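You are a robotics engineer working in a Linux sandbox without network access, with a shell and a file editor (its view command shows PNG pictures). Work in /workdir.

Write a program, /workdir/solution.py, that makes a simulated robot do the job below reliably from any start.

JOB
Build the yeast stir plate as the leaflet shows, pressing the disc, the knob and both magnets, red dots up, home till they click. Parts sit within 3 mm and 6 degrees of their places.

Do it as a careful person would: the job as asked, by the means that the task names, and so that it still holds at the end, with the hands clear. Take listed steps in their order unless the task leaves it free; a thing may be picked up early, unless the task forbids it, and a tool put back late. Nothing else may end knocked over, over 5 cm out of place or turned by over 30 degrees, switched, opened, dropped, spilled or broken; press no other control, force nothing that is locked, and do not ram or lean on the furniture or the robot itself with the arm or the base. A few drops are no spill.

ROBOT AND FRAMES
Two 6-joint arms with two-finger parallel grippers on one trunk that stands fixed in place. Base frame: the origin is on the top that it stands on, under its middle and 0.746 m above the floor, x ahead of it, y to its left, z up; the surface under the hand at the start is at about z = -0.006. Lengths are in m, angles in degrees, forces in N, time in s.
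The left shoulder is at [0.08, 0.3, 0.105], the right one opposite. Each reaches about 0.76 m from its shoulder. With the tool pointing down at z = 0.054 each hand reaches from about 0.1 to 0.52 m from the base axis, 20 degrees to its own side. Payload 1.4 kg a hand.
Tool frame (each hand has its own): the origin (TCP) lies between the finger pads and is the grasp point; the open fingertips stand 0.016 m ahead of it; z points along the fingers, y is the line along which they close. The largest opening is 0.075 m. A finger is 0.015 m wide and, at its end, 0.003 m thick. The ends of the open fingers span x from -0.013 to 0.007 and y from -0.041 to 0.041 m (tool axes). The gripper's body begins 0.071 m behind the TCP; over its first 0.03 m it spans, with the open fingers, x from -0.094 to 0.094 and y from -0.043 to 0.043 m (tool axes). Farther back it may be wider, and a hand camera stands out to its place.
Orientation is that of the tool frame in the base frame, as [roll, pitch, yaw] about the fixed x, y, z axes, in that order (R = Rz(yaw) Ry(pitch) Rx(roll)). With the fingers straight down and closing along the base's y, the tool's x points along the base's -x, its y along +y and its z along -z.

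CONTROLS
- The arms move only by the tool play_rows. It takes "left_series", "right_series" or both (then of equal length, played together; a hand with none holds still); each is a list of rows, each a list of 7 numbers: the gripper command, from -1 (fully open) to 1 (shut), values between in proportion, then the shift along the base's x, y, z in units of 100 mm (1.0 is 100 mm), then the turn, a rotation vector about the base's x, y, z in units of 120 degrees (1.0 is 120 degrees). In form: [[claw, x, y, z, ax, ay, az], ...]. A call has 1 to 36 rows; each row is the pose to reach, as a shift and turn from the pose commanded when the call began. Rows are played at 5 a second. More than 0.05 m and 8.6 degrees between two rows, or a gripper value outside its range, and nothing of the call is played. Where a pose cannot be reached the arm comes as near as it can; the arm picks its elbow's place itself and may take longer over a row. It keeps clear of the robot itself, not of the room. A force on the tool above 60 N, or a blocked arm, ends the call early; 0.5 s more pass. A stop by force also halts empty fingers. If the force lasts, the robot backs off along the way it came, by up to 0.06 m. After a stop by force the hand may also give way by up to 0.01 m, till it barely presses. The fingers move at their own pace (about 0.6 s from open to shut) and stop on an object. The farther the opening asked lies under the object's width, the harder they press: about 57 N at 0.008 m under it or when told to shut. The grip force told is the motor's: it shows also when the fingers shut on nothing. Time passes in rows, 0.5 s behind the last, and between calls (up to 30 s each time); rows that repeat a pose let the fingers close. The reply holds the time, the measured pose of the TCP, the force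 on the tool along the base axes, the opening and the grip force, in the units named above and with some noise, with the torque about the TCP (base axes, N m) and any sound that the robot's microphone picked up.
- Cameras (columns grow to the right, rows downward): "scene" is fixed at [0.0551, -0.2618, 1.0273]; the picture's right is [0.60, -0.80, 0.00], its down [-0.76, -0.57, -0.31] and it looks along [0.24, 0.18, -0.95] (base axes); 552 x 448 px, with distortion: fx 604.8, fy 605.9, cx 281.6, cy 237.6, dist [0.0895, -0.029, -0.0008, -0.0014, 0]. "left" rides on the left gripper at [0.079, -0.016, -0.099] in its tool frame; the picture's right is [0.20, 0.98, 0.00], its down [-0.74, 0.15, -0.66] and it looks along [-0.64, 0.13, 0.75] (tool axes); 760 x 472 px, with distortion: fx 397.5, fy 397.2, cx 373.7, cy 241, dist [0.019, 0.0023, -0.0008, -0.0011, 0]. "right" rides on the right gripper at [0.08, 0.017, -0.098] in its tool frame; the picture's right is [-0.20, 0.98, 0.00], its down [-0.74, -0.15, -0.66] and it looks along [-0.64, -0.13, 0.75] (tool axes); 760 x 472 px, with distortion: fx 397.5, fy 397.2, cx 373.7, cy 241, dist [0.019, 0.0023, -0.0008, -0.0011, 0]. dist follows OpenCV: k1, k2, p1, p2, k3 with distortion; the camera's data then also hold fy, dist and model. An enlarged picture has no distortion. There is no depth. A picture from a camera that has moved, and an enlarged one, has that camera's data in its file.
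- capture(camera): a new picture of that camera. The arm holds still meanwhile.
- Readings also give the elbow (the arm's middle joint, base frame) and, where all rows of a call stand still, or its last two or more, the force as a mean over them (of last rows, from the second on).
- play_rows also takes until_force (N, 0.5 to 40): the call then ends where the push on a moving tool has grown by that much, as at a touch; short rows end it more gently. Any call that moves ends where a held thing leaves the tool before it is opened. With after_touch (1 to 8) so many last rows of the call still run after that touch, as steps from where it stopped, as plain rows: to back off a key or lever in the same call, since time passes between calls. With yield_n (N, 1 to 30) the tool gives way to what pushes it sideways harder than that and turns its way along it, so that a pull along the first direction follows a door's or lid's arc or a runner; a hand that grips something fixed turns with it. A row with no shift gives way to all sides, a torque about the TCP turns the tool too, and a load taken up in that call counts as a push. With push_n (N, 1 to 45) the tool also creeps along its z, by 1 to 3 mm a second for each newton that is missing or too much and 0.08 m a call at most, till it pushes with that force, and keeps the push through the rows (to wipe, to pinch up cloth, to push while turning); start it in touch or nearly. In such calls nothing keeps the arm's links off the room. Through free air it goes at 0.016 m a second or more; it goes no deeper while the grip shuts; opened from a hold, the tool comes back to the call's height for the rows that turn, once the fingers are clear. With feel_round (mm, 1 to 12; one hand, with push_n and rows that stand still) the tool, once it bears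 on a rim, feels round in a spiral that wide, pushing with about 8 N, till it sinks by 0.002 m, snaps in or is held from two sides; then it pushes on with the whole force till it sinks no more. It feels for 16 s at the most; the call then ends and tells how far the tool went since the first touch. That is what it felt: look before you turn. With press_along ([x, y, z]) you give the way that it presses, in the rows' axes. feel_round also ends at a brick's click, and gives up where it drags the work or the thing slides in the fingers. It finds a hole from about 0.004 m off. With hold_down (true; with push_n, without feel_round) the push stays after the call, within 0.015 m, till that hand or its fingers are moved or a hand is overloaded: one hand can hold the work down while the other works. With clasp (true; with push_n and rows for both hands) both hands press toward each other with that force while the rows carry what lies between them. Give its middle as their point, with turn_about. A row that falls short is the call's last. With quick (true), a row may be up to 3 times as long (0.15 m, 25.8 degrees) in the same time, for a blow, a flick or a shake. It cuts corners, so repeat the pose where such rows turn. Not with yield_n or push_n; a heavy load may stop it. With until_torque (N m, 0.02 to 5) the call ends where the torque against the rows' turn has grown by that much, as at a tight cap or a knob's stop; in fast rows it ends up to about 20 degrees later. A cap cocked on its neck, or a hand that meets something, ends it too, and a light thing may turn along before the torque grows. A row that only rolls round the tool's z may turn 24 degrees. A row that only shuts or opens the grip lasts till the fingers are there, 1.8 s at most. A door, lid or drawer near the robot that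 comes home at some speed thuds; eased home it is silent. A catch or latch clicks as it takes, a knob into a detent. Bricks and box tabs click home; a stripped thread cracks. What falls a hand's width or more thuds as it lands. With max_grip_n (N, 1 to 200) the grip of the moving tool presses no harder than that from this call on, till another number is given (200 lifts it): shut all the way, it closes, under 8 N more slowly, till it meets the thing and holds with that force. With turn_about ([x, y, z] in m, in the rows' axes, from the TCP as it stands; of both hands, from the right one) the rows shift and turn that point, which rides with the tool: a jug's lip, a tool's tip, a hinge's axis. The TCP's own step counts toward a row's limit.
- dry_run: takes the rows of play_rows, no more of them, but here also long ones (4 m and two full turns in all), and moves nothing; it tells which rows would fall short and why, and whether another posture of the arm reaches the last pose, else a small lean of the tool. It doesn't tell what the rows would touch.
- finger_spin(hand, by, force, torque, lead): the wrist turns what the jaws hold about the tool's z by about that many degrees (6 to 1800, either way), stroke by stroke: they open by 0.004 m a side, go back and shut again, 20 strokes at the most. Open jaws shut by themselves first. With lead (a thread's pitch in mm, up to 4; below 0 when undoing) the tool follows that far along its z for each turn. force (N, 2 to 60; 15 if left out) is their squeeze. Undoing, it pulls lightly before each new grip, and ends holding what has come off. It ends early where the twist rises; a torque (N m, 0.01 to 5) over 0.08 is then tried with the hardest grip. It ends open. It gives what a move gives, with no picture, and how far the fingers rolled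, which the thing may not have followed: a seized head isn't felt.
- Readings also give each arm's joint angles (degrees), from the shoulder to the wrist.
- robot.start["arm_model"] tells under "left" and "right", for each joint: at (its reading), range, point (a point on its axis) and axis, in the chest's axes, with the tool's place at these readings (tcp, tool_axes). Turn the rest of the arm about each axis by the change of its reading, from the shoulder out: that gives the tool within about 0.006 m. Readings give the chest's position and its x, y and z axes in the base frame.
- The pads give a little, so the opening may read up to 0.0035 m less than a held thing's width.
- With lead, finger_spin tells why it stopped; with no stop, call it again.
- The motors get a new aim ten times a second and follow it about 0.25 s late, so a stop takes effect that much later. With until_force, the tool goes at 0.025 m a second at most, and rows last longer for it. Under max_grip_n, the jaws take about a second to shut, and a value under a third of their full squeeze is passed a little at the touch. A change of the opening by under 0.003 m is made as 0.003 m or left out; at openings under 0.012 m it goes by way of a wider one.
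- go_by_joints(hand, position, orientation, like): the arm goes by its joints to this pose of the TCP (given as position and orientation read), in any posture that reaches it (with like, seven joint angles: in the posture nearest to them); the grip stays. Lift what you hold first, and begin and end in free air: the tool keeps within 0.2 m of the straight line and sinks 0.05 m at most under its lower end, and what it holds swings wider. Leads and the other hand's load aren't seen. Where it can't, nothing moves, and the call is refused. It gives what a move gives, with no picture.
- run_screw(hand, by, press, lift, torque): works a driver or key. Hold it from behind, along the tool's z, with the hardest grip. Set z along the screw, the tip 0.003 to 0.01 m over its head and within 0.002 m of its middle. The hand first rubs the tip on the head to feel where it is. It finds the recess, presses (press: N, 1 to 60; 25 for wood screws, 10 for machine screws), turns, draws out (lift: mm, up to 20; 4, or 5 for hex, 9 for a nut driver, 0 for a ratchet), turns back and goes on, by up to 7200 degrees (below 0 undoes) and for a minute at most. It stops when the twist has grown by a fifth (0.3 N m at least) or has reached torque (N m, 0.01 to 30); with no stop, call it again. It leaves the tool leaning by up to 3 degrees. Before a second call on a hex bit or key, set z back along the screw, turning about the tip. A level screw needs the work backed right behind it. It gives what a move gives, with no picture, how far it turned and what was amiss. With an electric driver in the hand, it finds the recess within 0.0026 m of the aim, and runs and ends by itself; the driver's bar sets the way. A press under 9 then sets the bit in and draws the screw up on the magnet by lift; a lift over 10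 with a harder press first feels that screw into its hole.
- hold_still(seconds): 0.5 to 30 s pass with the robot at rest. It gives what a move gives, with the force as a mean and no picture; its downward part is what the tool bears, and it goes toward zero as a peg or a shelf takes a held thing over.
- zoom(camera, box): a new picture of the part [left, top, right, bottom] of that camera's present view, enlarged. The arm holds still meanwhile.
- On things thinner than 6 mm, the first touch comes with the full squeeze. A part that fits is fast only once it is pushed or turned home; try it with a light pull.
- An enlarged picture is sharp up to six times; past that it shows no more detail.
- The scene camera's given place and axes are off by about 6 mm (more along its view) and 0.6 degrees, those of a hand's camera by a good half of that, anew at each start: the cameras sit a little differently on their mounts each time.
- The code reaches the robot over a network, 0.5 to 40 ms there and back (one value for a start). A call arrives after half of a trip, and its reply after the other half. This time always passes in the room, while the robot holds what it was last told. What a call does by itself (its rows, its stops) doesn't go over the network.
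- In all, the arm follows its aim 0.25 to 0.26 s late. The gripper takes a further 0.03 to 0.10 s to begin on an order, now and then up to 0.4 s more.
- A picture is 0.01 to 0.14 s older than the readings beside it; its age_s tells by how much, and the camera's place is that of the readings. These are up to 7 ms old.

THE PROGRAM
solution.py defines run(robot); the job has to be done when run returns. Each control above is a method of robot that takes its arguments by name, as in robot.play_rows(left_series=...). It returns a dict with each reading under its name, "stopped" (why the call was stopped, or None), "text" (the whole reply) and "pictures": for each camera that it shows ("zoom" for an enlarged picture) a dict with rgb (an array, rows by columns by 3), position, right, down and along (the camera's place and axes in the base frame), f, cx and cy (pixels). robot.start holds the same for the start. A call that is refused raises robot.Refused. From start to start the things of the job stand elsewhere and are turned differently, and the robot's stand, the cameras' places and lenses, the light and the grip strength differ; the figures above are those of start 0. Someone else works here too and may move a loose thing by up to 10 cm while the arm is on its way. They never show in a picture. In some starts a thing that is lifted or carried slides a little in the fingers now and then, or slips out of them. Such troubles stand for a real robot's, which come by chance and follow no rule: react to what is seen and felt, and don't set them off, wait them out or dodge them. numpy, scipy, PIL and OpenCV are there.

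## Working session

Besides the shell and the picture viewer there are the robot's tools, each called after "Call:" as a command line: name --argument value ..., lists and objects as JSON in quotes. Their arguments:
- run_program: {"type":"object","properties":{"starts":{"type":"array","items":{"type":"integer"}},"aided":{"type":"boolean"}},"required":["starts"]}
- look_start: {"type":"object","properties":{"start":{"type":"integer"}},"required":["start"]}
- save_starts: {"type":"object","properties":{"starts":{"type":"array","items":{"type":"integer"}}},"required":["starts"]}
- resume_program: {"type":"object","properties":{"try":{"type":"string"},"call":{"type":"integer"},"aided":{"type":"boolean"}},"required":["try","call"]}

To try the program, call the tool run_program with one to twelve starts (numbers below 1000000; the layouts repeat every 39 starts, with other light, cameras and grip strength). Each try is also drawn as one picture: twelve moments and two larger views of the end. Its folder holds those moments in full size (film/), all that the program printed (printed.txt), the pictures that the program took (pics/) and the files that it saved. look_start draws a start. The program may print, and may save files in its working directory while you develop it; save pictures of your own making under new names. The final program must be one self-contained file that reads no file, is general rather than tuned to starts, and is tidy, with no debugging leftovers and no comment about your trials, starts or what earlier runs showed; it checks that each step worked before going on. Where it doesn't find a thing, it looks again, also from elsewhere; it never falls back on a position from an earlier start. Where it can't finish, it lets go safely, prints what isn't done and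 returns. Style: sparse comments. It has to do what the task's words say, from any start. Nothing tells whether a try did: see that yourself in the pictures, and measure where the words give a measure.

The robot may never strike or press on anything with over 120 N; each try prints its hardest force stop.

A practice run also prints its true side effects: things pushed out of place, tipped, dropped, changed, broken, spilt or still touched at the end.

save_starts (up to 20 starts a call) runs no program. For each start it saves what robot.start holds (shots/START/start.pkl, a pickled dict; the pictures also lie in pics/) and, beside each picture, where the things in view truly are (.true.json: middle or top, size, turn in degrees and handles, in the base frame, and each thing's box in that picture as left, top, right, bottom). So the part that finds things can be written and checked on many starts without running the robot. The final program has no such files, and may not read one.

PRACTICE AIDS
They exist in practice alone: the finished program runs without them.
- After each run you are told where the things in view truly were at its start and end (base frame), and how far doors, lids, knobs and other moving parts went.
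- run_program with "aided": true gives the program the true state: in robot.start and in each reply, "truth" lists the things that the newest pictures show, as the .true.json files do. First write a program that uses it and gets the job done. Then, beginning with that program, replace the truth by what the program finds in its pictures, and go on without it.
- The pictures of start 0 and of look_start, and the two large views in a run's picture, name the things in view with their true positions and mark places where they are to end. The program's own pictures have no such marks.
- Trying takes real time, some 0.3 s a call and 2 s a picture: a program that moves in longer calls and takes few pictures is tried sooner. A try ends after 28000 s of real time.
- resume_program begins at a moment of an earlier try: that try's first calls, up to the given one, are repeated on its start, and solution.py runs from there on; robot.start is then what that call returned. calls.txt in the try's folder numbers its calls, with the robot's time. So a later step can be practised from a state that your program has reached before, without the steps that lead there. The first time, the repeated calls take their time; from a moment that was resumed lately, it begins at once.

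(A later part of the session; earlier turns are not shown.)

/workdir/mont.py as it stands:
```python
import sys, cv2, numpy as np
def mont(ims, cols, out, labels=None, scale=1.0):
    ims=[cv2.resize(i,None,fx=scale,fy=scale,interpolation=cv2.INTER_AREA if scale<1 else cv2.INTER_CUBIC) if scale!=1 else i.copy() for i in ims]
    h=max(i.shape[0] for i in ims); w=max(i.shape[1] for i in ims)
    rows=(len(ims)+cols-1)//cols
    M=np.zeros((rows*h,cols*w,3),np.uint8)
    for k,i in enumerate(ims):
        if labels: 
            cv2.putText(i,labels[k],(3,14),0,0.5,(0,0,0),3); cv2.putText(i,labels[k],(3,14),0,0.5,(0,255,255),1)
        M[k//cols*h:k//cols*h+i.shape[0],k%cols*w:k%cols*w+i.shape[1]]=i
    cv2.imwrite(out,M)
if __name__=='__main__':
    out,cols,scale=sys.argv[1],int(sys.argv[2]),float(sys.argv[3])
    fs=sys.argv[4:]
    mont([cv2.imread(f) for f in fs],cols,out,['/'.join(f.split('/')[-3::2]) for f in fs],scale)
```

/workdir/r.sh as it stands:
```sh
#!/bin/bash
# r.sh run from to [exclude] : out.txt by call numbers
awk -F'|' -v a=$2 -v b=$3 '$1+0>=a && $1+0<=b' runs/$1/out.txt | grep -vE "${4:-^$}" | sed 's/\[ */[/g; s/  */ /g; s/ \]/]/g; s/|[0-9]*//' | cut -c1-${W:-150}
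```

```bash
cd /workdir && cat src/j_bench.py
```

```text
# --------------------------------------------------------------- the bench

SHAPES = {"case": case_shape(), "top": top_shape(), "fan": fan_shape(), "block": block_shape(), "board": board_shape(),
          "disc": disc_shape(), "knob": knob_shape(), "magnet": magnet_shape()}

# colour and its height, radii of the coloured core and of a ring without it, share filled, turns to try, least score
Signs = namedtuple("Signs", "cue height core ring fill turns score")
SIGNS = {"case": Signs("slate", 25, 50, (125, 150), 1, range(0, 360, 6), 0.58),
         "top": Signs("white", 10, 45, (100, 120), 1, range(0, 90, 6), 0.6),
         "fan": Signs("black", 12, 22, (52, 66), 1, range(0, 90, 10), 0.62),
         "block": Signs("green", 28, 22, (45, 60), 0.12, range(0, 180, 10), 0.55),
         "board": Signs("green", 3, 16, (40, 50), 0.7, range(0, 360, 10), 0.55),
         "disc": Signs("orange", 10, 16, (34, 44), 1, range(0, 180, 20), 0.65),
         "knob": Signs("red", 19, 6, (14, 22), 1, range(1), 0.66),
         "magnet": Signs("glint", 8, 5, (14, 22), 0.7, range(0, 360, 10), 0.55)}

UPRIGHT = np.eye(4)
LYING = pose(EZ * MAGNET_RADIUS) @ spin(np.pi / 2, EX) @ pose(-EZ * MAGNET_HEIGHT / 2)
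HEADLONG = pose(EZ * MAGNET_HEIGHT) @ spin(np.pi, EX)
IN_BLOCK = pose(EZ * 6 * MM)


def resized(T, scale):
    return pose(T[:3, 3] * scale, T[:3, :3])


class Thing:
    """Something of the kit: on a spot of the table, or carried by another thing or by an arm."""

    def __init__(self, world, kind):
        self.world, self.kind, self.shape = world, kind, SHAPES[kind]
        self.spot, self.rest = None, UPRIGHT
        self.carrier, self.offset, self.lost_at = None, None, None
        self.tries, self.setbacks = 0, 0
        self.missing, self.end_seen, self.clicked, self.fitted = True, False, False, False

    @property
    def T(self):
        if self.holder:
            return self.holder.T @ self.offset
        if self.carrier:
            return self.carrier.T @ resized(self.offset, self.world.scale)
        return self.world.resting(*self.world.x[self.spot], self.rest)

    @property
    def holder(self):
        return self.carrier if isinstance(self.carrier, Arm) else None

    @property
    def root(self):
        return self.carrier.root if isinstance(self.carrier, Thing) else self

    @property
    def on_table(self):
        return self.root.spot is not None

    @property
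    def astray(self):
        return self.rest is not UPRIGHT and self.rest is not LYING

    def stand(self, T, rest=UPRIGHT, shift=50, turn=30):
        flat = T @ inv(resized(rest, self.world.scale))
        self.spot, self.rest = self.world.new_spot(*flat[:2, 3], yaw_of(flat), shift, turn), rest
        self.carrier, self.lost_at, self.missing = None, None, False

    def ride(self, carrier, offset):
        self.spot, self.carrier, self.offset, self.missing = None, carrier, offset, False

    def lose(self):
        self.lost_at = self.middle()
        self.spot, self.carrier, self.missing, self.clicked = None, None, True, False

    def corners(self, T=None):
        return apply(self.T if T is None else T, self.shape.corners * self.world.scale)

    def middle(self):
        return apply(self.T, (self.shape.corners.max(0) + self.shape.corners.min(0)) * self.world.scale / 2)

    def balls(self, T=None):
        """Balls along its edges, in its carrier's frame or at the given pose."""
        edges = self.shape.samples[::1 + len(self.shape.samples) // 300, :3]
        points = np.vstack([edges, self.shape.corners[ConvexHull(self.shape.corners).vertices]]) * self.world.scale
        return np.column_stack([apply(self.offset if T is None else T, points), np.full(len(points), MM)])


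class Bench:
    """The robot, its cameras, and what they have shown of the table."""

    def __init__(self, robot):
        self.robot, self.reply, self.clicks = robot, robot.start, 0
        self.world = World(robot.start)
        self.arms = [Arm(self, hand) for hand in HANDS]
        self.things = [Thing(self.world, kind) for kind in (*SHAPES, "magnet")]
        self.case, self.top, self.fan, self.block, self.board, self.disc, self.knob, *self.magnets = self.things
        self.board.ride(self.block, IN_BLOCK)
        self.no_magnets, self.leaflet = [], None
        self.stand = Fixture(self.world, self.world.view("scene", robot.start["pictures"]["scene"]), UPRIGHT)
        self.lenses = {source: View(robot.start["pictures"][source]) for source in ("scene", *HANDS)}
        self.palettes = {source: Palette() for source in ("zoom", *self.lenses)}

    def take(self, reply):
        self.reply = {**self.reply, **reply}
        heard = "".join(re.findall("heard.*", reply["text"]))
        self.clicks += len(re.findall("click|snap", heard)) - heard.count("pop")
        dbg_reply(reply)  #D
        return reply

    def riders(self, thing):
        """The things that sit on this one, with their poses in its frame."""
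        direct = [(other, other.offset) for other in self.things if other.carrier is thing]
        return direct + [(upper, T @ offset) for other, T in direct for upper, offset in self.riders(other)]

    def body(self, thing):
        return thing.shape.joined([(other.shape, T) for other, T in self.riders(thing)])

    def obstacles(self, arm=None, without=()):
        """What stands in the way: exactly, or roughly and with more margin for an arm that travels."""
        rough = arm is not None
        found = stand_obstacles(self.stand.T)
        found += [Obstacle(self.leaflet.corners(), (30 if rough else 12) * MM), Obstacle(self.leaflet.wall(), 15 * MM)]
        for thing in self.things:
            if thing.on_table and thing not in without:
                solids = None if rough else moved_solids(thing.T, thing.shape.solids, self.world.scale)
                found.append(Obstacle(thing.corners(), 4 * MM if rough else MM, solids))
        if rough:
            found.append(Obstacle(box_corners(-2, 2, -2, 2, -1, self.world.table), 20 * MM))
            found += [Obstacle(hull, 20 * MM) for hull in arm_hulls(arm.other.hand, arm.other.joints, arm.other.width)]
        return found

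    # pictures

    def view(self, source, picture, enlarged=False):
        """A picture with the hulls of the robot and a mask of the pixels that they leave free."""
        view = self.world.view(source, picture)
        view.hulls, view.palette = [], self.palettes["zoom" if enlarged else source]
        for arm in self.arms:
            view.hulls += hand_hulls(arm.T, arm.width) if arm.hand == source else arm_hulls(arm.hand, arm.joints, arm.width)
        view.mask = open_mask(view, view.hulls)
        view.robot = [hull_planes(hull, 0.5 * MM) for hull in view.hulls]
        return view

    def cues(self, view):
        view.cues = view.cues or view.palette.cues(view)
        return view.cues

    def cue(self, view, colour):
        return lambda uv: self.cues(view)(uv)[colour]

    def overview(self, source):
        return self.view(source, self.take(self.robot.capture(camera=source))["pictures"][source])

    def close_up(self, arm, points, border=6 * MM):
        lens = self.lenses[arm.hand]
        lens.T = arm.T @ self.world.mount(arm.hand)
        uv = lens.project((points[:, None] + box_corners(-1, 1, -1, 1, 0, 0)[::2] * border).reshape(-1, 3))
        uv = np.clip(uv, 0, lens.size)
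        half = lens.size / 2 * np.clip((np.ptp(uv, axis=0) / lens.size).max(), 1 / 5, 0.95)
        middle = np.clip((uv.min(0) + uv.max(0)) / 2, half, lens.size - half)
        box = [*(middle - half).tolist(), *(middle + half).tolist()]
        return self.view(arm.hand, self.take(self.robot.zoom(camera=arm.hand, box=box))["pictures"]["zoom"], True)

    def mosaic(self):
        w, h = self.lenses["scene"].size.tolist()
        boxes = [[w * u, h * v, w * (u + 0.35), h * (v + 0.35)] for v in (0, 0.325, 0.65) for u in (0, 0.325, 0.65)]
        tiles = [self.take(self.robot.zoom(camera="scene", box=box))["pictures"]["zoom"] for box in boxes]
        return self.view("scene", stitched(tiles), True)

    def others(self, thing):
        own = [thing] + [other for other, _ in self.riders(thing)]
        return [other for other in self.things
                if other not in own and not other.root.missing and (other.on_table or other.root.carrier)]

    def blockers(self, view, thing):
        solids = view.robot + [hull_planes(self.leaflet.corners())]
        for other in self.others(thing):
            solids += moved_solids(other.T, other.shape.solids, self.world.scale)
        return solids

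    def bare_mask(self, view, thing):
        """Pixels that show the table, unless this thing is there."""
        hulls = [self.leaflet.corners()]
        hulls += [foot.corners for foot in stand_obstacles(self.stand.T) if thing.missing and foot.corners[:, 2].max() < 0.2]
        points = view.on_plane(np.mgrid[:view.size[0]:4, :view.size[1]:4].T, self.world.table)
        sideways, back, _ = apply(inv(self.leaflet.T), points).transpose(2, 0, 1)
        in_front = cv2.resize(((np.abs(sideways) < 0.66) & (back < 0.07)).astype(np.uint8), view.mask.shape[::-1])
        return view.mask & in_front & open_mask(view, hulls + [other.corners() for other in self.others(thing)])

    # getting to know the cameras

    def learn_leaflet(self, view):
        place, score = find_leaflet(view, view.mask, self.world.table)
        dbg("leaflet", place, score)  #D
        if score > 0.5:
            self.leaflet = Leaflet(self.world, view, *place)

    def learn_colours(self, view):
        view.palette.learn(view, view.mask, self.leaflet.corners(), self.world.table)

    def learn_mount(self, arm, view):
        """Finds out from the fingers in its picture how a hand's camera sits."""
        fingers, tool = finger_shape(arm.width), arm.T
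        shifts = level_shifts(10 * MM, MM, np.arange(-6, 7, 3) * MM) @ view.T[:3, :3].T
        fits = [fit_shape([view], fingers, T, 1, leeway(3, 0.35), anchor=tool)
                for T in [tool] + search_shape(view, fingers, [tool], 1, shifts, MM)]
        best = max(fits, key=lambda fit: fit.score)
        dbg("fingers", arm.hand, best.score, (inv(tool) @ best.T)[:3, 3] / MM)  #D
        if best.score > 0.65:
            self.note(view, best)
        return best.score > 0.65

    def learn_stand(self, view):
        """Finds out from the robot's feet in its picture how the scene camera sits."""
        fit = sight(view, stand_shape(), np.eye(4), 1, np.linalg.inv(leeway(12, 0.6))[:6, :6], view.robot)
        dbg("stand", fit.score, fit.count, fit.T[:3, 3] / MM, rotvec(fit.T[:3, :3]) / DEG)  #D
        if fit.score > 0.6 and fit.count > 60:
            self.note(view, fit)
            self.stand = Fixture(self.world, view, UPRIGHT)

    def note(self, view, fit, thing=None):
        self.world.note(view, fit, *((thing.spot, thing.rest) if thing else ()))
        self.world.solve()
        before, view.T = view.T, self.world.camera(view.source, view.given)
        change = view.T @ inv(before)
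        view.robot = moved_solids(change, view.robot)
        return view.T @ resized(inv(before) @ fit.T, self.world.scale / fit.scale)

    # finding things

    def share_in_sight(self, view, thing, T=None):
        T, shape = thing.T if T is None else T, thing.shape
        if view.focal[0] * MM < 0.6 * norm(T[:3, 3] - view.T[:3, 3]):
            return 0.0
        points = apply(T, np.vstack([shape.samples[::3, :3], shape.corners[::3]]) * self.world.scale)
        seen = view.inside(view.project(points), 4) & ((points - view.T[:3, 3]) @ view.T[:3, 2] > 0.03)
        return float((seen & ~hidden(self.blockers(view, thing), points, view.T[:3, 3])).mean())

    def convincing(self, view, thing, fit, blockers, count):
        signs, body = SIGNS[thing.kind], self.body(thing)
        paint = max(painted_share(view, self.cue(view, SIGNS[member.kind].cue), body, apply(T, member.shape.paint), fit, blockers)
                    for member, T in [(thing, UPRIGHT)] + self.riders(thing))
        dbg_fit(self, view, thing, fit, blockers, paint)  #D
        needed = signs.score if paint > 0.35 else signs.score + (0.2 if thing.missing else 0.12)
        return fit.score > needed and fit.count > count * min(len(thing.shape.samples), 700)

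    def confirm(self, view, thing):
        """Looks for a thing of the table where it should be; returns its pose as this view shows it, or None."""
        spread = self.world.expected_spread(view, thing.spot, thing.rest)
        if thing.kind == "magnet":
            radius = float(np.clip(3 * np.sqrt(spread[0, 0] + spread[1, 1]), 8 * MM, 30 * MM))
            return self.sight_magnet(view, thing, thing.middle(), radius)
        blockers = self.blockers(view, thing)
        for spread in (spread, 4 * spread + np.linalg.inv(leeway(3, 1))[:6, :6]):
            fit = sight(view, self.body(thing), thing.T, self.world.scale, spread, blockers)
            if self.convincing(view, thing, fit, blockers, 0.1):
                break
        else:
            return None
        misfit = np.concatenate(gap(thing.T, fit.T))
        if misfit @ np.linalg.solve(spread + np.linalg.inv(leeway(1, 1))[:6, :6], misfit) > 30:
            dbg("  shifted", thing.kind, misfit[:3] / MM, misfit[3:] / DEG)  #D
            thing.stand(fit.T, thing.rest)
        return self.accept(view, thing, fit)

    def accept(self, view, thing, fit):
        thing.missing = False
        return self.note(view, fit, thing)

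    def sight_magnet(self, view, magnet, middle, radius, least=0.55):
        """Tries all the ways in which a magnet can rest near that place."""
        world, known = self.world, not magnet.missing
        rests = [(LYING, yaw) for yaw in np.radians(np.arange(0, 360, 10))]
        rests += [(rest, world.x[magnet.spot][2] if known else 0) for rest in (UPRIGHT, HEADLONG)]
        poses = [world.resting(*middle[:2], yaw, rest) for rest, yaw in rests]
        scores, rays = map(np.array, zip(*match_magnet(view, self.cues(view), self.bare_mask(view, magnet), poses,
                                                       world.scale, radius)))
        scores[-1] -= 0.1
        if known:
            scores += [(0.06 if magnet.end_seen else 0.03) * T[:3, 2] @ magnet.T[:3, 2] for T in poses]

        def by_colour(k):
            centre = apply(poses[k], EZ * world.scale * MAGNET_HEIGHT / 2)
            information = leeway(1000, 8 if k < 36 else 100)
            information[:3, :3] += (np.eye(3) - np.outer(rays[k], rays[k])) / (0.7 * MM) ** 2
            place = view.T[:3, 3] + rays[k] * (centre[2] - view.T[2, 3]) / rays[k][2]
            return Fit(shifted(poses[k], place - centre), world.scale, information=information)

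        def reversed_pose(T):
            pivot = pose(apply(T, EZ * world.scale * MAGNET_HEIGHT / 2))
            return pivot @ spin(np.pi) @ inv(pivot) @ T

        def likelihood(T):
            return self.dot_shown(view, T) + (0.25 * T[:3, 2] @ magnet.T[:3, 2] if known else 0)

        k, lying = int(scores.argmax()), int(scores[:36].argmax())
        fit = by_colour(k)
        dbg_magnet(self, view, middle, scores, k, poses[k], rays[k])  #D
        if view.focal[0] * MM > 3.5 * norm(middle - view.T[:3, 3]):
            starts = [(by_colour(j).T, j) for j in (lying, (lying + 18) % 36, 36, 37) if scores[j] > max(scores[k] - 0.2, 0.35)]
            if known and magnet.end_seen:
                starts.append((magnet.T, int(np.argmax([T[:3, 2] @ magnet.T[:3, 2] for T in poses]))))
            outlines = [(self.outline_magnet(view, magnet, T, rays[j]), j) for T, j in starts]
            fit, k = max([pair for pair in outlines if pair[0].score > 0.72], default=(fit, k),
                         key=lambda pair: pair[0].score + scores[pair[1]] / 2)
        if fit.score and k < 36 and likelihood(reversed_pose(fit.T)) > likelihood(fit.T):
            fit = self.outline_magnet(view, magnet, reversed_pose(fit.T), rays[k])
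        if scores[k] < least and not fit.score:
            return None
        if not known or fit.T[:3, 2] @ magnet.T[:3, 2] < 0.9 or norm(gap(fit.T, magnet.T)[0]) > 7 * MM:
            magnet.stand(fit.T, rests[k][0])
            magnet.end_seen = False
        magnet.end_seen |= fit.score > 0 and self.dot_shown(view, fit.T) > min(self.dot_shown(view, reversed_pose(fit.T)), 0)
        return self.accept(view, magnet, fit)

    def outline_magnet(self, view, magnet, T, ray):
        """Refines a magnet's pose by its edges, which also tell its distance."""
        turns = (0, -9, 9) if abs(T[2, 2]) < 0.5 else (0,)
        stiffness = leeway(1, np.array([0.7, 0.7, 1 + turns[-1]]))
        stiffness[:3, :3] = np.linalg.inv(np.eye(3) * (2 * MM) ** 2 + np.outer(ray, ray) * (3 * MM / ray[2]) ** 2)
        pivot, blockers = pose(apply(T, 10 * MM * EZ)), self.blockers(view, magnet)
        fit = max((fit_shape([view], magnet.shape, pivot @ spin(turn * DEG) @ inv(pivot) @ T, self.world.scale, stiffness,
                             blockers, (2, 1, 0.5)) for turn in turns), key=lambda f: f.score)
        dbg_fit(self, view, magnet, fit, blockers, gap(T, fit.T)[0] / MM, gap(T, fit.T)[1] / DEG)  #D
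        return fit

    def dot_shown(self, view, T):
        """1 where a magnet at that pose shows its red dot, -1 where that end is plain, 0 where it is out of sight."""
        dot = apply(T, SHAPES["magnet"].paint * self.world.scale)
        facing, uv = unit(view.T[:3, 3] - dot[0]) @ T[:3, 2], view.project(dot)[None]
        if facing > 0.15 and self.cues(view)(uv)["redness"].mean() > 0.4:
            return 1
        return -int(facing > 0.35 and sample(view.mask, uv).all())

    def discover(self, view, thing):
        """Looks for a thing all over the picture."""
        world, signs = self.world, SIGNS[thing.kind]
        places = blobs(view, self.cue(view, signs.cue), self.bare_mask(view, thing), world.table + signs.height * MM, *signs[2:5])
        if thing.kind == "magnet":
            for score, place in places:
                a = np.arange(0, 2 * np.pi, 0.2)
                around = self.cues(view)(view.project(place + 17 * MM * np.c_[np.cos(a), np.sin(a)] @ view.T[:3, :2].T)[None])
                alone = np.maximum(around["glint"], around["green"]).mean() < 0.2
                tried = any(norm(place - other) < 20 * MM for other in self.no_magnets)
                if score > 0.5 and alone and not tried and self.sight_magnet(view, thing, place, 8 * MM, 0.62) is not None:
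                    return
            return
        shape, blockers = self.body(thing), self.blockers(view, thing)
        centre = (shape.corners.max(0) + shape.corners.min(0)) * [0.5, 0.5, 0]
        for _, place in places[:3]:
            trial = copy.copy(world)
            spread = trial.expected_spread(view, trial.new_spot(*place[:2], 0, 50, 360), UPRIGHT)
            fit = sight(view, shape, flat_pose(*place[:2], world.table, 0), world.scale, spread, blockers,
                        (signs.core / 2 + 10) * MM + norm(centre) / 2, np.radians(signs.turns))
            if self.convincing(view, thing, fit, blockers, 0.2) and self.share_in_sight(view, thing, fit.T) > 0.6:
                thing.stand(fit.T)
                self.accept(view, thing, fit)
                return

    def discover_fallen(self, views, thing, point):
        """Looks near the point for a thing that may lie askew, overturned or on something else."""
        world, shape = self.world, self.body(thing)
        solids = [solid for other in self.others(thing) for solid in moved_solids(other.T, other.shape.solids, world.scale)]
        turns = np.radians(np.arange(0, SIGNS[thing.kind].turns.stop, 15))
        rough = sight_anyhow(views, shape, point, world.scale, turns, solids)
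        fit, view = max(((fit_shape([view], shape, rough.T, world.scale, leeway(2, 1.5), solids + view.robot), view)
                         for view in views), key=lambda pair: pair[0].count)
        dbg("FALLEN", thing.kind, rough.score, rough.count, np.arccos(min(fit.T[2, 2], 1)) / DEG, (fit.T[2, 3] - world.table) / MM)  #D
        if rough.score > 0.45 and self.convincing(view, thing, fit, solids + view.robot, 0.2):
            rest = resized(inv(flat_pose(*fit.T[:2, 3], world.table, yaw_of(fit.T))) @ fit.T, 1 / world.scale)
            thing.stand(fit.T, UPRIGHT if rest[2, 2] > np.cos(3 * DEG) and rest[2, 3] < 4 * MM else rest)
            self.accept(view, thing, fit)

    def loose(self):
        return [thing for thing in self.things if not thing.carrier and thing is not self.board]

    def register(self, view):
        """Brings all that a wide picture shows into the books."""
        dbg("register", view.source)  #D
        self.learn_colours(view)
        for thing in self.loose():
            if thing.spot is not None and not (thing.missing and thing.kind == "magnet"):
                share = self.share_in_sight(view, thing)
                if share > (0.95 if thing.kind == "magnet" else 0.55) and self.confirm(view, thing) is None and share > 0.9:
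                    thing.missing = True
        for thing in self.loose():
            if thing.missing:
                self.discover(view, thing)
        dbg_state(self)  #D
```

```bash
cd /workdir && cat src/k_plan.py
```

```text
# ---------------------------------------------------------------- planning

HOVER = 45 * MM
PAD = np.array([0.5, 0, 11.4]) * MM

# G is the tool's pose in the thing's frame; wide is the opening on the way down
Grip = namedtuple("Grip", "G width wide cost")
Move = namedtuple("Move", "cost arm grip goal")

# where a part belongs on its parent (mm), how many ways round it fits, and how far above that it starts to enter
Seat = namedtuple("Seat", "parent places ways entry clicks")
SEATS = {"board": Seat("case", [(0, 47.1, 6)], 2, 20, False),
         "fan": Seat("case", [(0, 0, 10)], 4, 23, False),
         "disc": Seat("fan", [(0, 0, 18.6)], 2, 5, True),
         "magnet": Seat("disc", [(-14.5, 0, 6), (14.5, 0, 6)], 1, 6, True),
         "top": Seat("case", [(0, 0, 43.5)], 4, 6.5, False),
         "knob": Seat("case", [(0, -92.1, 31.5)], 1, 10.5, True)}
ROUND = ("magnet", "knob")

# where a fingertip drags a part: so many mm ahead of its middle, and so high
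DRAGS = {"top": (8, 8.8), "fan": (9, 17.5), "disc": (0, 12), "knob": (-3, 19), "magnet": (0, 12)}


def grip_at(point, yaw, tilt, width, slack=9, cost=0.0):
    """The grip whose fingertips reach down to the point (m); angles in degrees, slack in mm a side."""
    pad_height = (5 * np.cos(tilt * DEG) + 6.5 * abs(np.sin(tilt * DEG))) * MM
    G = pose(np.array(point) + pad_height * EZ, pointing_down(yaw * DEG, tilt * DEG)) @ pose(-PAD)
    return Grip(G, width, min(width + 2 * slack * MM, OPEN), cost + (9 - slack) / 5)


def grips(thing, rest):
    s = thing.world.scale * MM
    tilts = [(tilt, abs(tilt) / 25) for tilt in (0, 12, -12, 24, -24, 35, 44)]
    if rest is LYING:
        back = inv(resized(LYING, thing.world.scale))
        flat = [grip_at((0, 0, 1.5 * MM), yaw, tilt, (12 if yaw % 180 else 15) * s, slack, cost)
                for yaw in range(0, 360, 90) for tilt, cost in tilts for slack in (9, 4)]
        return [grip._replace(G=back @ grip.G) for grip in flat]
    if thing.kind == "case":
        walls = [((-62.2, -15), 90), ((62.2, -15), 90), ((0, -62.2), 0), ((0, 62.2), 0)]
        return [grip_at(np.array([*place, 34]) * s, yaw + flip, tilt, 3.7 * s, 9, cost + (place[1] > 0))
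                for place, yaw in walls for flip in (0, 180) for tilt, cost in tilts]
    tip, width, step = {"board": (27, 1.6, 180), "fan": (5, 60, 90), "disc": (3, 48, 15), "magnet": (8.5, 12, 15),
                        "top": (11.5, 57.8, 15), "knob": (5, 27.4, 15)}[thing.kind]
    return [grip_at((0, 0, tip * s), yaw, tilt, width * s, 9, cost) for yaw in range(0, 360, step) for tilt, cost in tilts]


def raising_grips(magnet):
    """Slanted grips on a lying magnet, from the side of its dot."""
    s, back = magnet.world.scale * MM, inv(resized(LYING, magnet.world.scale))
    flat = [grip_at((0, -along * s, 1.5 * MM), yaw, tilt, 12 * s, slack, cost) for slack in (9, 4)
            for yaw, tilt, along, cost in ((90, 44, 3, 0), (-90, -29, 1.5, 0.5))]
    return [grip._replace(G=back @ grip.G) for grip in flat]


def salvaging_grips(thing):
    """Grips from all sides, for a thing that lies anyhow."""
    usual, s = grips(thing, UPRIGHT), thing.world.scale * MM
    if thing.kind in ("case", "top", "board"):
        return usual
    width, (height, offsets, step) = usual[0].width, {
        "fan": (10, (0, -12, 12, -22, 22), 90), "disc": (7, (0,), 15), "knob": (10, (0,), 15), "magnet": (5, (0,), 30)}[thing.kind]
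    return [Grip(spin(yaw * DEG) @ pose(np.array([offset, 0, height]) * s, pointing_down(0, tilt * DEG)) @ pose(-PAD),
                 width, min(width + 2 * slack * MM, OPEN), abs(offset) / 40 + (9 - slack) / 5)
            for yaw in range(0, 360, step) for tilt in range(-180, 180, 10) for offset in offsets for slack in (9, 3)]


def presses(part):
    """Shut fingers set on top of a part."""
    top = part.shape.corners[:, 2].max() * part.world.scale
    return [grip_at((0, 0, top), yaw, tilt, 0, 0, abs(tilt) / 10) for yaw in range(0, 360, 15) for tilt in (0, 10, -10, 20)]


def fingertip_at(hand, point, slope, roll):
    """Tool pose that sets the shut fingertips on the point, with the fingers sloping away from the arm's foot."""
    outward = point - ARM_BASE[hand]
    R = pointing_down(np.arctan2(outward[1], outward[0]), slope * DEG) @ rot(EZ * roll * DEG)
    tips = moved_balls(pose(R=R), hand_balls(hand, 0)[hand_balls(hand, 0)[:, 2] > 15 * MM])[:, :3]
    return pose(point - tips[tips[:, 2] < tips[:, 2].min() + MM].mean(0), R)


def effort(arm, T, opening, obstacles, hover=HOVER):
    """How awkward it is to come straight down to this tool pose; infinite where it can't be done."""
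    joints, margin = [], 1.0
    for height in (0, hover):
        q = solve_joints(arm.hand, shifted(T, height * EZ))
        if joint_margin(q) < -5 * DEG:
            return np.inf
        joints.append(q)
        motors = arm.motor_angles(q)
        margin = min(margin, joint_margin(motors))
        if np.linalg.norm(link_balls(arm.hand, motors)[:, :2], axis=1).min() < 0.11:  # the robot shuns its pole
            return np.inf
    gripper = moved_balls(T, hand_balls(arm.hand, opening))
    apart = np.linalg.norm(gripper[:, :2] - ARM_BASE[arm.other.hand][:2], axis=1).min()
    if margin < 2 * DEG or apart < 0.12 or (gripper[:, 2] - gripper[:, 3]).min() < arm.world.table:
        return np.inf
    room = ROOMY
    for t in (0, 0.25, 1):
        room = min(room, arm.room(joints[0] + t * (joints[1] - joints[0]), opening, obstacles))
        if room < 0:
            return np.inf
    return float(ramp(margin, 14 * DEG, 0) + 1.5 * ramp(room, 8 * MM, 0) + 1.5 * ramp(apart, 0.25, 0.12))


def cheapest(moves, extra):
    """The move with the least cost once the extra cost is added, or None."""
    best = None
    for move in sorted(moves, key=lambda m: m.cost):
        if best and move.cost >= best.cost - 0.05:
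            break
        cost = move.cost + extra(move)
        if cost < (best.cost if best else np.inf):
            best = move._replace(cost=cost)
    return best


def feasible(moves, extra):
    priced = (move._replace(cost=move.cost + extra(move)) for move in moves)
    return [move for move in priced if np.isfinite(move.cost)]


class Planner:
    """Chooses arm, grip and, where no grip serves both ends of a move, a stop on the table."""

    def __init__(self, bench):
        self.bench, self.world = bench, bench.world
        self.random, self.jitter = np.random.default_rng(0), 0.0
        self.footing = []

    def moves(self, some_grips, goal=None):
        return [Move(grip.cost + self.jitter * self.random.random(), arm, grip, goal)
                for arm in self.bench.arms for grip in some_grips]

    def taking(self, thing, T=None):
        """The cost of taking the thing at that pose, for each move."""
        T, obstacles = thing.T if T is None else T, self.bench.obstacles(without=[thing])
        return lambda move, at=T: effort(move.arm, at @ move.grip.G, move.grip.wide, obstacles)

    def starts(self, thing, some_grips):
        if thing.holder:
            return [Move(0, thing.holder, thing.holder.grip, None)]
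        return feasible(self.moves(some_grips), self.taking(thing))

    def parent(self, part):
        return getattr(self.bench, SEATS[part.kind].parent)

    def seats(self, part):
        """The free poses at which the part belongs, in its parent's frame."""
        seat, parent = SEATS[part.kind], self.parent(part)
        taken = [other.offset[:3, 3] for other in self.bench.things if other.carrier is parent and other is not part]
        square_up = -yaw_of(parent.offset) if part.kind == "disc" else 0
        return [pose(np.array(place) * MM) @ spin(square_up + 2 * np.pi * k / seat.ways)
                for place in seat.places for k in range(seat.ways)
                if all(norm(np.array(place) * MM - other) > 8 * MM for other in taken)]

    def seating(self, part, some_grips, case_pose=None):
        """The moves that can end with the part in its seat, with the case where it is or at another pose."""
        bench, scale = self.bench, self.world.scale
        base, obstacles = self.parent(part).T, bench.obstacles(without=[part])
        if case_pose is not None:
            base, body = case_pose @ inv(bench.case.T) @ base, bench.body(bench.case)
            obstacles = bench.obstacles(without=[part] + [t for t in bench.things if t.root is bench.case])
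            obstacles.append(Obstacle(apply(case_pose, body.corners * scale), MM, moved_solids(case_pose, body.solids, scale)))
        hover = (SEATS[part.kind].entry + 25) * MM
        moves = [move for seat in self.seats(part) for move in self.moves(some_grips, seat)]
        if part is bench.top:  # it hides all of the case but a console beside the fingers
            moves = [move._replace(cost=move.cost + 4 * abs((move.goal @ move.grip.G)[0, 1])) for move in moves]
        return feasible(moves, lambda move: effort(
            move.arm, base @ resized(move.goal, scale) @ move.grip.G, move.grip.width + 2 * MM, obstacles, hover))

    def direct(self, part):
        """The best move that takes the part from where it is to its seat, and all that can end there."""
        endings = self.seating(part, grips(part, UPRIGHT))
        endings = [move for move in endings if abs(move.grip.G[2, 0]) < 0.5 or part.kind == "board"] or endings
        if part.kind in ROUND:
            best = {}
            for move in sorted(endings, key=lambda m: -m.cost):
                best[move.arm, round(move.grip.G[2, 0], 2)] = move
            endings = [move._replace(grip=move.grip._replace(G=spin(a) @ move.grip.G), goal=move.goal @ spin(-a))
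                       for move in best.values() for a in np.radians(np.arange(0, 360, 15))]
        return part.rest is UPRIGHT and cheapest(endings, self.taking(part)), endings

    def going_on(self, part):
        """The best way to its seat for a part that is already held."""
        grip = part.holder.grip._replace(G=inv(part.offset))
        turns = np.radians(np.arange(0, 360, 15 if part.kind in ROUND else 360))
        endings = [move._replace(goal=move.goal @ spin(a)) for a in turns
                   for move in self.seating(part, [grip._replace(G=spin(a) @ grip.G)]) if move.arm is part.holder]
        return min(endings, key=lambda move: move.cost, default=None)

    def stops(self, thing, rest, turns):
        """Free poses on the table for the thing, the nearest and roomiest first."""
        bench, here = self.bench, thing.middle()
        self.footing += [other.middle()[:2] for other in bench.things if other.on_table and other.kind != "magnet"]
        before_leaflet = apply(bench.leaflet.T, box_corners(-0.38, 0.38, -0.38, 0, 0, 0))
        edges = hull_planes(np.vstack([self.footing, before_leaflet[:, :2]]))
        places = table_grid(0.02, 0)[5:30, 10:-10, :2].reshape(-1, 2) + self.random.random(2) * 0.02
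        places = places[(places @ edges[:, :2].T + edges[:, 2]).max(1) < 0.02]
        obstacles = [Obstacle(o.corners, o.margin) for o in bench.obstacles(without=[thing] + [t for t, _ in bench.riders(thing)])]
        radius = np.ptp(thing.shape.corners[:, :2], axis=0).min() / 2
        rooms = np.array([clearance(obstacles, np.array([[x, y, self.world.table + 5 * MM, radius]]), 0.07) for x, y in places])
        costs = 3 * np.linalg.norm(places - here[:2], axis=1) + ramp(rooms, 0.07, 0)
        now = yaw_of(thing.T @ inv(thing.rest))
        order = sorted((cost + 0.3 * abs(wrap(turn)), *place, now + turn)
                       for cost, place, room in zip(costs, places, rooms) if room > 12 * MM for turn in turns)
        balls = thing.balls(np.eye(4))
        for cost, x, y, yaw in order:
            T = self.world.resting(x, y, yaw, rest)
            yield cost, T, lambda at=T: clearance(obstacles, moved_balls(at, balls)) > 10 * MM

    def transfer(self, thing, some_grips, arms, sequel, rest=None, step=30):
        """The best move to a stop on the table within reach of one of the arms; sequel prices what follows there."""
        taking, starts = self.taking(thing), self.starts(thing, some_grips)
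        if not starts:
            return None
        found, began = [], time.process_time()
        for cost, T, free in self.stops(thing, thing.rest if rest is None else rest, np.radians(np.arange(0, 360, step))):
            spans = {arm: norm((T[:3, 3] - ARM_BASE[arm.hand])[:2]) for arm in self.bench.arms}
            if not any(0.17 < spans[arm] < 0.44 for arm in arms) or not any(spans[move.arm] < 0.6 for move in starts):
                continue
            move = free() and cheapest(starts, lambda m: taking(m, T))
            cost += move.cost + sequel(T) if move else np.inf
            if np.isfinite(cost):
                found.append(move._replace(cost=cost, goal=T))
            if len(found) >= 25 or time.process_time() - began > (5 if found else 40):
                break
        dbg("transfer", thing.kind, len(starts), len(found), time.process_time() - began)  #D
        return min(found, key=lambda m: m.cost, default=None)

    def price(self, moves, extra):
        best = cheapest(moves, extra)
        return best.cost if best else np.inf

    def handing_over(self, part, endings):
        taking = self.taking(part)
        return self.transfer(part, grips(part, part.rest), {move.arm for move in endings},
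                             lambda T: self.price(endings, lambda move: taking(move, T)))

    def setting_down(self, thing):
        if thing.astray:
            return self.righting(thing)
        return self.transfer(thing, [], [thing.holder], lambda T: 0)

    def righting(self, thing):
        """The move that sets a fallen thing on the table as nearly upright as the wrist allows."""
        from_above = [grip for grip in salvaging_grips(thing) if (thing.T @ grip.G)[2, 2] < -0.55]
        options = []
        for move in self.starts(thing, from_above):
            G = move.grip.G
            tilt = np.arctan2(-G[2, 0], -G[2, 2])
            for k, limits in enumerate(((-24, 35), (-32, 45), (-40, 55))):
                turned = spin(tilt - np.clip(tilt, *np.radians(limits)), G[:3, 1])
                lean = np.arccos(min(turned[2, 2], 1)) / DEG
                rest = pose(-apply(turned, thing.shape.corners)[:, 2].min() * EZ) @ turned
                options.append((move.cost + k + lean / 12, move.grip, rest))
        options.sort(key=lambda option: option[0])
        dbg("righting", len(options), [(round(c, 1), round(r[2, 2], 2)) for c, g, r in options[:6]])  #D
        moves = (self.transfer(thing, [grip], self.bench.arms, lambda T: 0, rest) for _, grip, rest in options[:8])
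        return next(filter(None, moves), None)

    def pressing(self, part):
        return cheapest(self.moves(presses(part)), self.taking(part))

    def dragging(self, part):
        """The stroke of the fingertips that slides a part toward easy reach; its goal is the shift."""
        T, here, moves = part.T, part.middle(), []
        obstacles, (lead, height) = self.bench.obstacles(without=[part]), np.array(DRAGS[part.kind]) * MM * self.world.scale

        def awkward(point):
            return 30 * min(max(abs(norm((point - base)[:2]) - 0.33) - 0.1, 0) for base in ARM_BASE.values())

        for heading in np.radians(np.arange(0, 360, 15)):
            way, room = rot(EZ * heading) @ EX, ROOMY
            touch = np.array([*here[:2], self.world.table + height]) + lead * way
            for length in np.arange(1, 7) * 0.02:
                room = clearance(obstacles, part.balls(shifted(T, length * way)), room)
                cost = awkward(here + length * way)
                if room > 5 * MM and length > 0.03 and cost <= max(awkward(here) - 0.5, 0):
                    moves += [Move(cost + ramp(room, ROOMY, 0) + 3 * length + slope / 40 + self.jitter * self.random.random(),
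                                   arm, (touch, slope, roll), length * way) for arm in self.bench.arms
                              for slope in (0, 20, 40, 50, 60, 68, 74) for roll in (0, -45, 45, -90, 90)]

        def stroke(move):
            start = fingertip_at(move.arm.hand, *move.grip)
            cost = effort(move.arm, start, 0, obstacles, 25 * MM)
            return cost + (effort(move.arm, shifted(start, move.goal), 0, obstacles) if np.isfinite(cost) else 0)

        move = cheapest([move for move in moves if norm(here - ARM_BASE[move.arm.hand]) < 0.85], stroke)
        return move and move._replace(grip=Grip(inv(T) @ fingertip_at(move.arm.hand, *move.grip), 0, 0, 0))

    def raising(self, magnet, endings):
        """The move that leaves a lying magnet nearly upright, or else one to where that can be done."""
        lean = 17 * DEG
        leaning = pose(EZ * 5.2 * MM * np.sin(lean)) @ spin(lean, EX)
        taking, slanted = self.taking(magnet), raising_grips(magnet)

        def afterwards(T):
            return min(self.price(endings, lambda move: taking(move, pose(T[:3, 3] * [1, 1, 0] + self.world.table * EZ))), 3)

        for arms in ({move.arm for move in endings}, self.bench.arms):
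            move = self.transfer(magnet, slanted, arms, afterwards, leaning)
            if move:
                return move, UPRIGHT
        options = self.moves(slanted)
        return self.transfer(magnet, grips(magnet, LYING), self.bench.arms,
                             lambda T: self.price(options, lambda move: taking(move, T))), LYING

    def case_cost(self, T):
        """How awkward the case is to work in at this pose."""
        spans = np.array([np.linalg.norm(apply(T, [(0, 0, 0), (0, -0.092, 0)])[:, :2] - base[:2], axis=1)
                          for base in ARM_BASE.values()])
        strain = np.maximum(ramp(spans, np.array([0.41, 0.45]), np.array([0.47, 0.53])), ramp(spans, 0.19, 0.15)).max(1)
        return float(4 * strain.min() + 0.7 * strain.max())

    def shifting_case(self, part):
        """The move that brings the case to where this part can be put in."""
        case, takes = self.bench.case, self.starts(part, grips(part, part.rest))

        def afterwards(T):
            if part.kind != "board":
                return self.case_cost(T)
            endings = self.seating(part, [move.grip for move in takes], T)
            return self.case_cost(T) + min((end.cost + take.cost for end in endings for take in takes
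                                            if end.arm is take.arm and end.grip is take.grip), default=np.inf)

        return self.transfer(case, grips(case, UPRIGHT), self.bench.arms, afterwards, step=20)
```

```bash
cd /workdir && W=170 ./r.sh 035_start45 644 712 | grep -vE "fit f.* (case|block|fan|top|disc)" | head -90
```

```text
644 SEATED top [-0.09 0.1 0.22] [0.39 -0.21 0.19] False
644 TRUTH top(0.3,-0.9 z44.4 yaw90 tilt0)
644 DRAG knob right 7.281 [-0.12 -0.03 0.]
645 arrived right [1.88 1.38 2.88] [-0.05 -0.16 -0.16]
646 fit f209 knob 0.90 n122 0.491
653 low [-0.21 -0.51 5.2] 2.851 [-2.2 0.8 -1.4]
654 low [-0.01 -0.61 4.1] 2.83 [-11.8 -2.4 0.5]
655 low [0.24 0.39 5.77] 5.575 [-3. 0.1 -0.7]
656 low [-0.05 0.67 5.92] 6.813 [-15.8 -1.6 1.2]
657 low [-0.39 -1.12 3.34] 5.312 [-13.8 -1.7 1.3]
658 low [0.73 0.19 5.08] 8.127 [1.8 0.2 2.6]
659 low [-0.14 0.47 1.01] 5.135 [2.2 0. -0.8]
660 low [-0.17 -0.82 0.02] 5.231 [-13.8 -1.8 1.]
661 low [-0.04 0.47 0.91] 7.195 [1. 0.5 1.3]
662 low [0.06 0.18 0.81] 8.176 [-2.1 -0.3 0.4]
663 low [0.12 0.96 0.04] 8.486 [-14.8 -2.1 1.4]
664 low [0.72 -0.12 0.03] 9.563 [-4.2 -0.3 0.1]
665 low [1.53 0.7 -0.21] 10.402 [3.7 -0.3 0.3]
666 low [0.2 0.78 0.69] 12.383 [14.3 2.2 -0.7]
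667 low [0.49 -0.11 -0.11] 12.66 [4.7 1.2 0.8]
668 low [0.49 -0.01 -0.31] 13.539 [3.7 -0.1 0.6]
668 lowered [0.49 -0.01 -0.31] [3.7 -0.1 0.6]
669 dragged [-115.38 -31.37 -22.82] [6.3 0.5 -1.6]
673 fit f210 knob 0.28 n22 0.0
673 fit f211 knob 0.37 n21 0.0
674 fit f212 knob 0.16 n13 0.0
674 fit f213 knob 0.29 n25 0.0
675 register right
675 fit f214 knob 0.24 n18 0.0
675 fit f215 knob 0.28 n17 0.0
675 fit f216 knob 0.82 n112 0.642
675 state s=0.947 z=-7.3 case(-11,-3,-1) top(-11,-4,-1) fan(-12,-3,-1) block(-10,-3,-0) board(-11,-3,179) disc(-12,-3,-1) knob(-8,-6,0) magnet(-12,-3,-1) magnet(-12,-4,-1
675 REPLAN the knob is not where it was
675 DRAG knob right 7.412 [-0.12 -0.03 0.]
676 arrived right [2.96 -2.38 0.64] [-0.08 -0.1 -0.06]
677 fit f217 knob 0.92 n125 0.424
686 low [0.15 0.61 8.13] 0.681 [8.9 1.6 0.]
687 low [-0.18 0.5 5.94] 0.0 [1.4 -0.7 0.1]
688 low [-0.92 0.89 3.66] 0.0 [14.7 2.3 -2.]
689 low [0.51 0.22 4.49] 1.907 [3.6 0.4 0.3]
690 low [-0.69 -0.49 -0.37] 0.0 [3. -0.3 -0.1]
691 low [-0.23 0.41 1.6] 3.051 [4.7 -0.4 -0.4]
692 low [0.32 0. 2.22] 4.752 [-13.9 -1.7 1.]
693 low [1.26 -0.38 2.7] 6.314 [-3.6 -0.2 0.8]
694 low [0.71 -1.54 0.] 4.693 [12.5 2.5 -0.8]
695 low [0.13 1.03 -0.92] 4.853 [4.1 0. -0.5]
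696 low [0.09 0.91 -1.01] 5.836 [3.7 0.3 -0.6]
697 low [0.22 0.82 -1.33] 6.602 [3.5 0.1 -0.7]
698 low [0.51 0.12 -1.23] 7.781 [1.8 0.1 0.3]
699 low [0.51 -0.07 -1.02] 9.068 [3.3 0.1 -0.3]
700 low [-0.55 1.09 -0.22] 10.95 [11.4 2.2 -0.5]
701 low [-0.14 -0.3 -1.34] 10.907 [-0.3 -0.4 1.]
702 low [0.11 -0.29 -1.57] 11.758 [-1.3 -0.9 1.8]
703 low [-0.09 0.3 -1.57] 12.841 [0.9 0.8 2.5]
704 low [1.03 0.45 -2.08] 13.405 [-5.1 -0.5 1.8]
704 lowered [1.03 0.45 -2.08] [-5.1 -0.5 1.8]
705 dragged [-113.04 -30.59 -22.05] [3.3 0.3 -0.2]
709 fit f218 knob 0.27 n23 0.0
709 fit f219 knob 0.42 n22 0.0
710 fit f220 knob 0.18 n15 0.0
710 fit f221 knob 0.34 n26 0.0
711 register right
711 fit f222 knob 0.25 n16 0.0
711 fit f223 knob 0.29 n16 0.0
711 fit f224 knob 0.83 n114 0.542
711 state s=0.947 z=-7.1 case(-11,-3,-1) top(-11,-4,-1) fan(-12,-3,-1) block(-10,-3,-0) board(-11,-3,179) disc(-12,-3,-1) knob(-8,-7,-0) magnet(-12,-3,-1) magnet(-12,-4,-
711 REPLAN the knob is not where it was
711 DRAG knob right 7.442 [-0.12 -0.03 0.]
712 arrived right [2.71 -1.35 4.26] [-0.05 -0.17 0.14]
```

```bash
cd /workdir && W=330 ./r.sh 035_start17 121 245 | grep -vE "fit f.* (case|block|top|disc|knob|magnet)|magnet f|register|arrived|state" | head -60
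```

```text
121 DROPPED fan 0.074
122 TRUTH fan(40.1,0.0 z5.6 yaw123 tilt48)
122 SETBACK the arm was stopped on its way
130 FALLEN fan 0.647 568.602 48.578 40.563
130 fit f042 fan 0.92 n275 0.975
140 fit f045 fan 0.74 n209 0.962
140 righting 39 [(np.float64(1.8), np.float64(1.0)), (np.float64(1.8), np.float64(1.0)), (np.float64(1.8), np.float64(1.0)), (np.float64(2.3), np.float64(1.0)), (np.float64(2.7), np.float64(1.0)), (np.float64(2.8), np.float64(1.0))]
140 transfer fan 1 25 0.165
140 CARRY fan right 2.207 [0.17 -0.04 -0.]
142 fit f050 fan 0.89 n140 0.874
142 pick fan [-1.64 -0.68 -0.09] [-0. -0. -0.2]
145 fit f051 fan 0.92 n182 0.857
145 pick fan [-2.31 -1.32 -0.67] [0. -0. -0.01]
150 width 23.1 64.369 [-16.66 4.18 -3.79]
151 TEXT ["right hand out of reach, approached as far as the arm can: row 1 (row 1: the arm can't take that pose from this posture; short by 0.0 m and 6.0 degrees)"]
151 SETBACK the fan is not in the fingers
163 fit f054 fan 0.15 n43 0.911
163 fit f055 fan 0.16 n46 0.902
163 fit f060 fan 0.25 n63 0.929
163 fit f061 fan 0.25 n71 0.441
163 fit f062 fan 0.24 n71 0.718
170 fit f065 fan 0.28 n24 0.0
170 fit f066 fan 0.35 n31 0.0
170 fit f071 fan 0.29 n83 0.375
170 fit f072 fan 0.40 n63 0.514
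183 fit f083 fan 0.24 n40 0.358
185 fit f085 fan 0.24 n41 0.986
185 fit f086 fan 0.25 n44 0.996
185 fit f087 fan 0.23 n48 0.529
189 SETBACK the fan is not to be found
201 fit f093 fan 0.16 n43 0.911
201 fit f094 fan 0.20 n54 0.907
201 fit f099 fan 0.29 n63 0.846
201 fit f100 fan 0.23 n66 0.438
201 fit f101 fan 0.24 n70 0.686
213 fit f105 fan 0.24 n21 0.0
213 fit f106 fan 0.35 n31 0.0
213 fit f111 fan 0.29 n80 0.375
213 fit f112 fan 0.41 n59 0.547
232 fit f123 fan 0.28 n47 0.384
234 fit f125 fan 0.22 n41 0.998
234 fit f126 fan 0.27 n54 0.914
234 fit f127 fan 0.27 n59 0.536
238 SETBACK the fan is not to be found
```

```bash
cd /workdir && grep -E "dragged|lowered|DRAG" runs/035_start45/out.txt | awk -F'|' '$1>640' | sed 's/  */ /g' | cut -c1-90 | paste - - - | cut -c1-200 | head -26; ls runs/035_start45/pics | tail -3; cat m.sh; grep -l DRAG runs/*/out.txt
```

```text
644|779 DRAG knob right 7.281 [-0.12 -0.03 0. ]	668|803 lowered [ 0.49 -0.01 -0.31] [ 3.7 -0.1 0.6]	669|809 dragged [-115.38 -31.37 -22.82] [ 6.3 0.5 -1.6]
675|813 DRAG knob right 7.412 [-0.12 -0.03 0. ]	704|840 lowered [ 1.03 0.45 -2.08] [-5.1 -0.5 1.8]	705|846 dragged [-113.04 -30.59 -22.05] [ 3.3 0.3 -0.2]
711|850 DRAG knob right 7.442 [-0.12 -0.03 0. ]	737|874 lowered [ 0.85 -0.05 -0.86] [12.3 1.5 -1. ]	738|880 dragged [-113.79 -29.19 -23.3 ] [3.8 1.2 0. ]
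744|884 DRAG knob right 7.376 [-0.12 -0.03 0. ]	766|905 lowered [ 0.27 0.24 -1.71] [ 2.5 -1.7 1.9]	767|911 dragged [-114.69 -30.07 -21.92] [3.2 1.3 0.7]
773|915 DRAG knob right 7.458 [-0.12 -0.03 0. ]	796|937 lowered [ 0.3 -0.06 -2.17] [1.1 0. 2.4]	797|943 dragged [-113.77 -29.57 -20.51] [ 4.4 0.9 -0.2]
803|948 DRAG knob right 7.329 [-0.12 -0.03 0. ]	828|970 lowered [ 1.08 -0.11 -2.58] [6.6 0.7 1. ]	829|976 dragged [-112.35 -29.33 -20.64] [ 3.5 0.9 -0.5]
835|981 DRAG knob right 7.436 [-0.12 -0.03 0. ]	859|1004 lowered [ 0.49 -0.36 -2.11] [ 4.9 -0.4 0.8]	860|1010 dragged [-112.03 -27.85 -20.36] [ 3.2 0.8 -0.2]
866|1014 DRAG knob right 7.338 [-0.12 -0.03 0. ]	891|1037 lowered [ 0.33 -0.23 -2.67] [-3.6 -0.4 1.5]	892|1043 dragged [-112.23 -29.42 -18.97] [ 4.4 0.9 -0.9]
898|1048 DRAG knob right 7.459 [-0.1 -0.06 0. ]	921|1069 lowered [ 0.46 0.11 -1.94] [1.8 0.5 0.5]	922|1075 dragged [-100.87 -56.91 -19. ] [ 3.4 0.7 -0.2]
928|1080 DRAG knob right 7.328 [-0.12 -0.03 0. ]	952|1104 lowered [ 0.53 -0.15 -0.49] [-3.9 -0.9 1.8]	953|1110 dragged [-110.07 -27.37 -12.72] [6. 3. 1.8]
971|1123 DRAG knob right 7.317 [-0.12 -0.03 0. ]	993|1149 lowered [-0.3 -1.34 0.52] [3.2 1.8 0.8]	994|1155 dragged [-108.83 -25.49 -10.67] [5.3 1.8 2.8]
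1012|1168 DRAG knob right 7.182 [-0.12 -0.03 0. ]	1035|1194 lowered [ 0.41 0.15 -2.34] [-1. -1.2 1.4]	1036|1200 dragged [-111.2 -28.22 -18.02] [ 2.2 0.4 -0.2]
1042|1204 DRAG knob right 7.297 [-0.1 -0.06 0. ]	1066|1229 lowered [ 0.87 -0.75 -0.95] [11.5 4.3 0.1]	1067|1235 dragged [-98.85 -49.85 -9.7 ] [3.8 2.7 2.7]
1085|1248 DRAG knob right 6.956 [-0.12 -0.03 0. ]	1110|1274 lowered [ 0.8 0.37 -1.72] [ 0.7 -0.2 0.1]	1111|1280 dragged [-110.59 -31.01 -17.67] [ 4. 1.5 -0.1]
1117|1284 DRAG knob right 7.39 [-0.12 -0.03 0. ]	1142|1307 lowered [ 1.09 0.02 -1.7 ] [1.7 0.7 1.2]	1143|1313 dragged [-111.28 -30.43 -17.65] [3.7 0. 0.3]
1149|1318 DRAG knob right 7.333 [-0.1 -0.06 0. ]	1173|1340 lowered [ 0.41 0.44 -1.89] [-1.2 0.7 1.3]	1174|1346 dragged [-100.05 -56.77 -17.67] [3.8 0.9 0.1]
1180|1350 DRAG knob right 6.822 [-0.12 -0.03 0. ]	1204|1373 lowered [ 0.64 0.89 -1.41] [4. 0.1 1. ]	1205|1378 dragged [-111.35 -29.51 -17.61] [ 7.1 0.8 -1.9]
1211|1383 DRAG knob right 7.082 [-0.1 -0.03 0. ]	1235|1406 lowered [ 0.79 -0.77 -2.18] [-0.2 -0.3 2.7]	1236|1411 dragged [-94.7 -23.38 -21.5 ] [ 6.8 2.1 -0.2]
1242|1415 DRAG knob right 6.866 [-0.12 0. 0. ]	1266|1438 lowered [ 0.83 -0.02 -1.01] [ 9.2 0.9 -1. ]	1267|1444 dragged [-114.71 -3.01 -18.09] [4.3 0.2 1.1]
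1285|1456 DRAG knob right 7.202 [-0.08 -0.08 0. ]	1310|1483 lowered [ 0.81 -0.22 -2.4 ] [ 0.3 0.2 -0.2]	1311|1489 dragged [-82.15 -78.04 -17.52] [4.2 1.9 0.3]
1317|1494 DRAG knob right 6.308 [-0.12 0. 0. ]	1341|1520 lowered [ 0.59 -0.41 -3.65] [-0.3 0.1 0.8]	1342|1526 dragged [-117.21 -2.82 -18.97] [3.7 1. 1.2]
1360|1538 DRAG knob right 6.194 [-0.12 0. 0. ]	1385|1566 lowered [ 0. -0.15 -2.39] [-2. 0.5 1.2]	1386|1571 dragged [-113.67 -3.03 -17.85] [ 4. -0.9 0.9]
1404|1584 DRAG knob right 6.81 [-0.1 -0.06 0. ]	1428|1610 lowered [ 2.07 0.13 -1.66] [4.4 0.1 1.3]	1429|1616 dragged [-100.62 -57.52 -17.63] [ 5.7 1. -0.3]
1435|1620 DRAG knob right 6.646 [-0.1 0. 0. ]	1456|1640 lowered [ 2.29 -0.84 -1.08] [13.3 2.2 -0.1]	1457|1645 dragged [-97.02 -0.63 -18.12] [ 3.6 -0.3 -0.1]
1475|1657 DRAG knob right 5.71 [-0.12 -0.03 0. ]	1499|1683 lowered [ 0.25 1.01 -1.58] [ 1.3 -1.2 1.7]	1500|1689 dragged [-110.99 -30.71 -17.46] [3.6 0.9 1.3]
982_right.png
985_zoom.json
985_zoom.png
#!/bin/bash
# m.sh rundir cols scale n n n
d=runs/$1; c=$2; s=$3; shift 3
python mont.py tmp/m.jpg $c $s $(for n in "$@"; do ls $d/f$(printf %03d $n)_*; done)
runs/028_start13/out.txt
runs/028_start6/out.txt
runs/028_start8/out.txt
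runs/030_start18/out.txt
runs/030_start2/out.txt
runs/030_start8/out.txt
runs/031_start6/out.txt
runs/032_start13/out.txt
runs/032_start8/out.txt
runs/035_start45/out.txt
```

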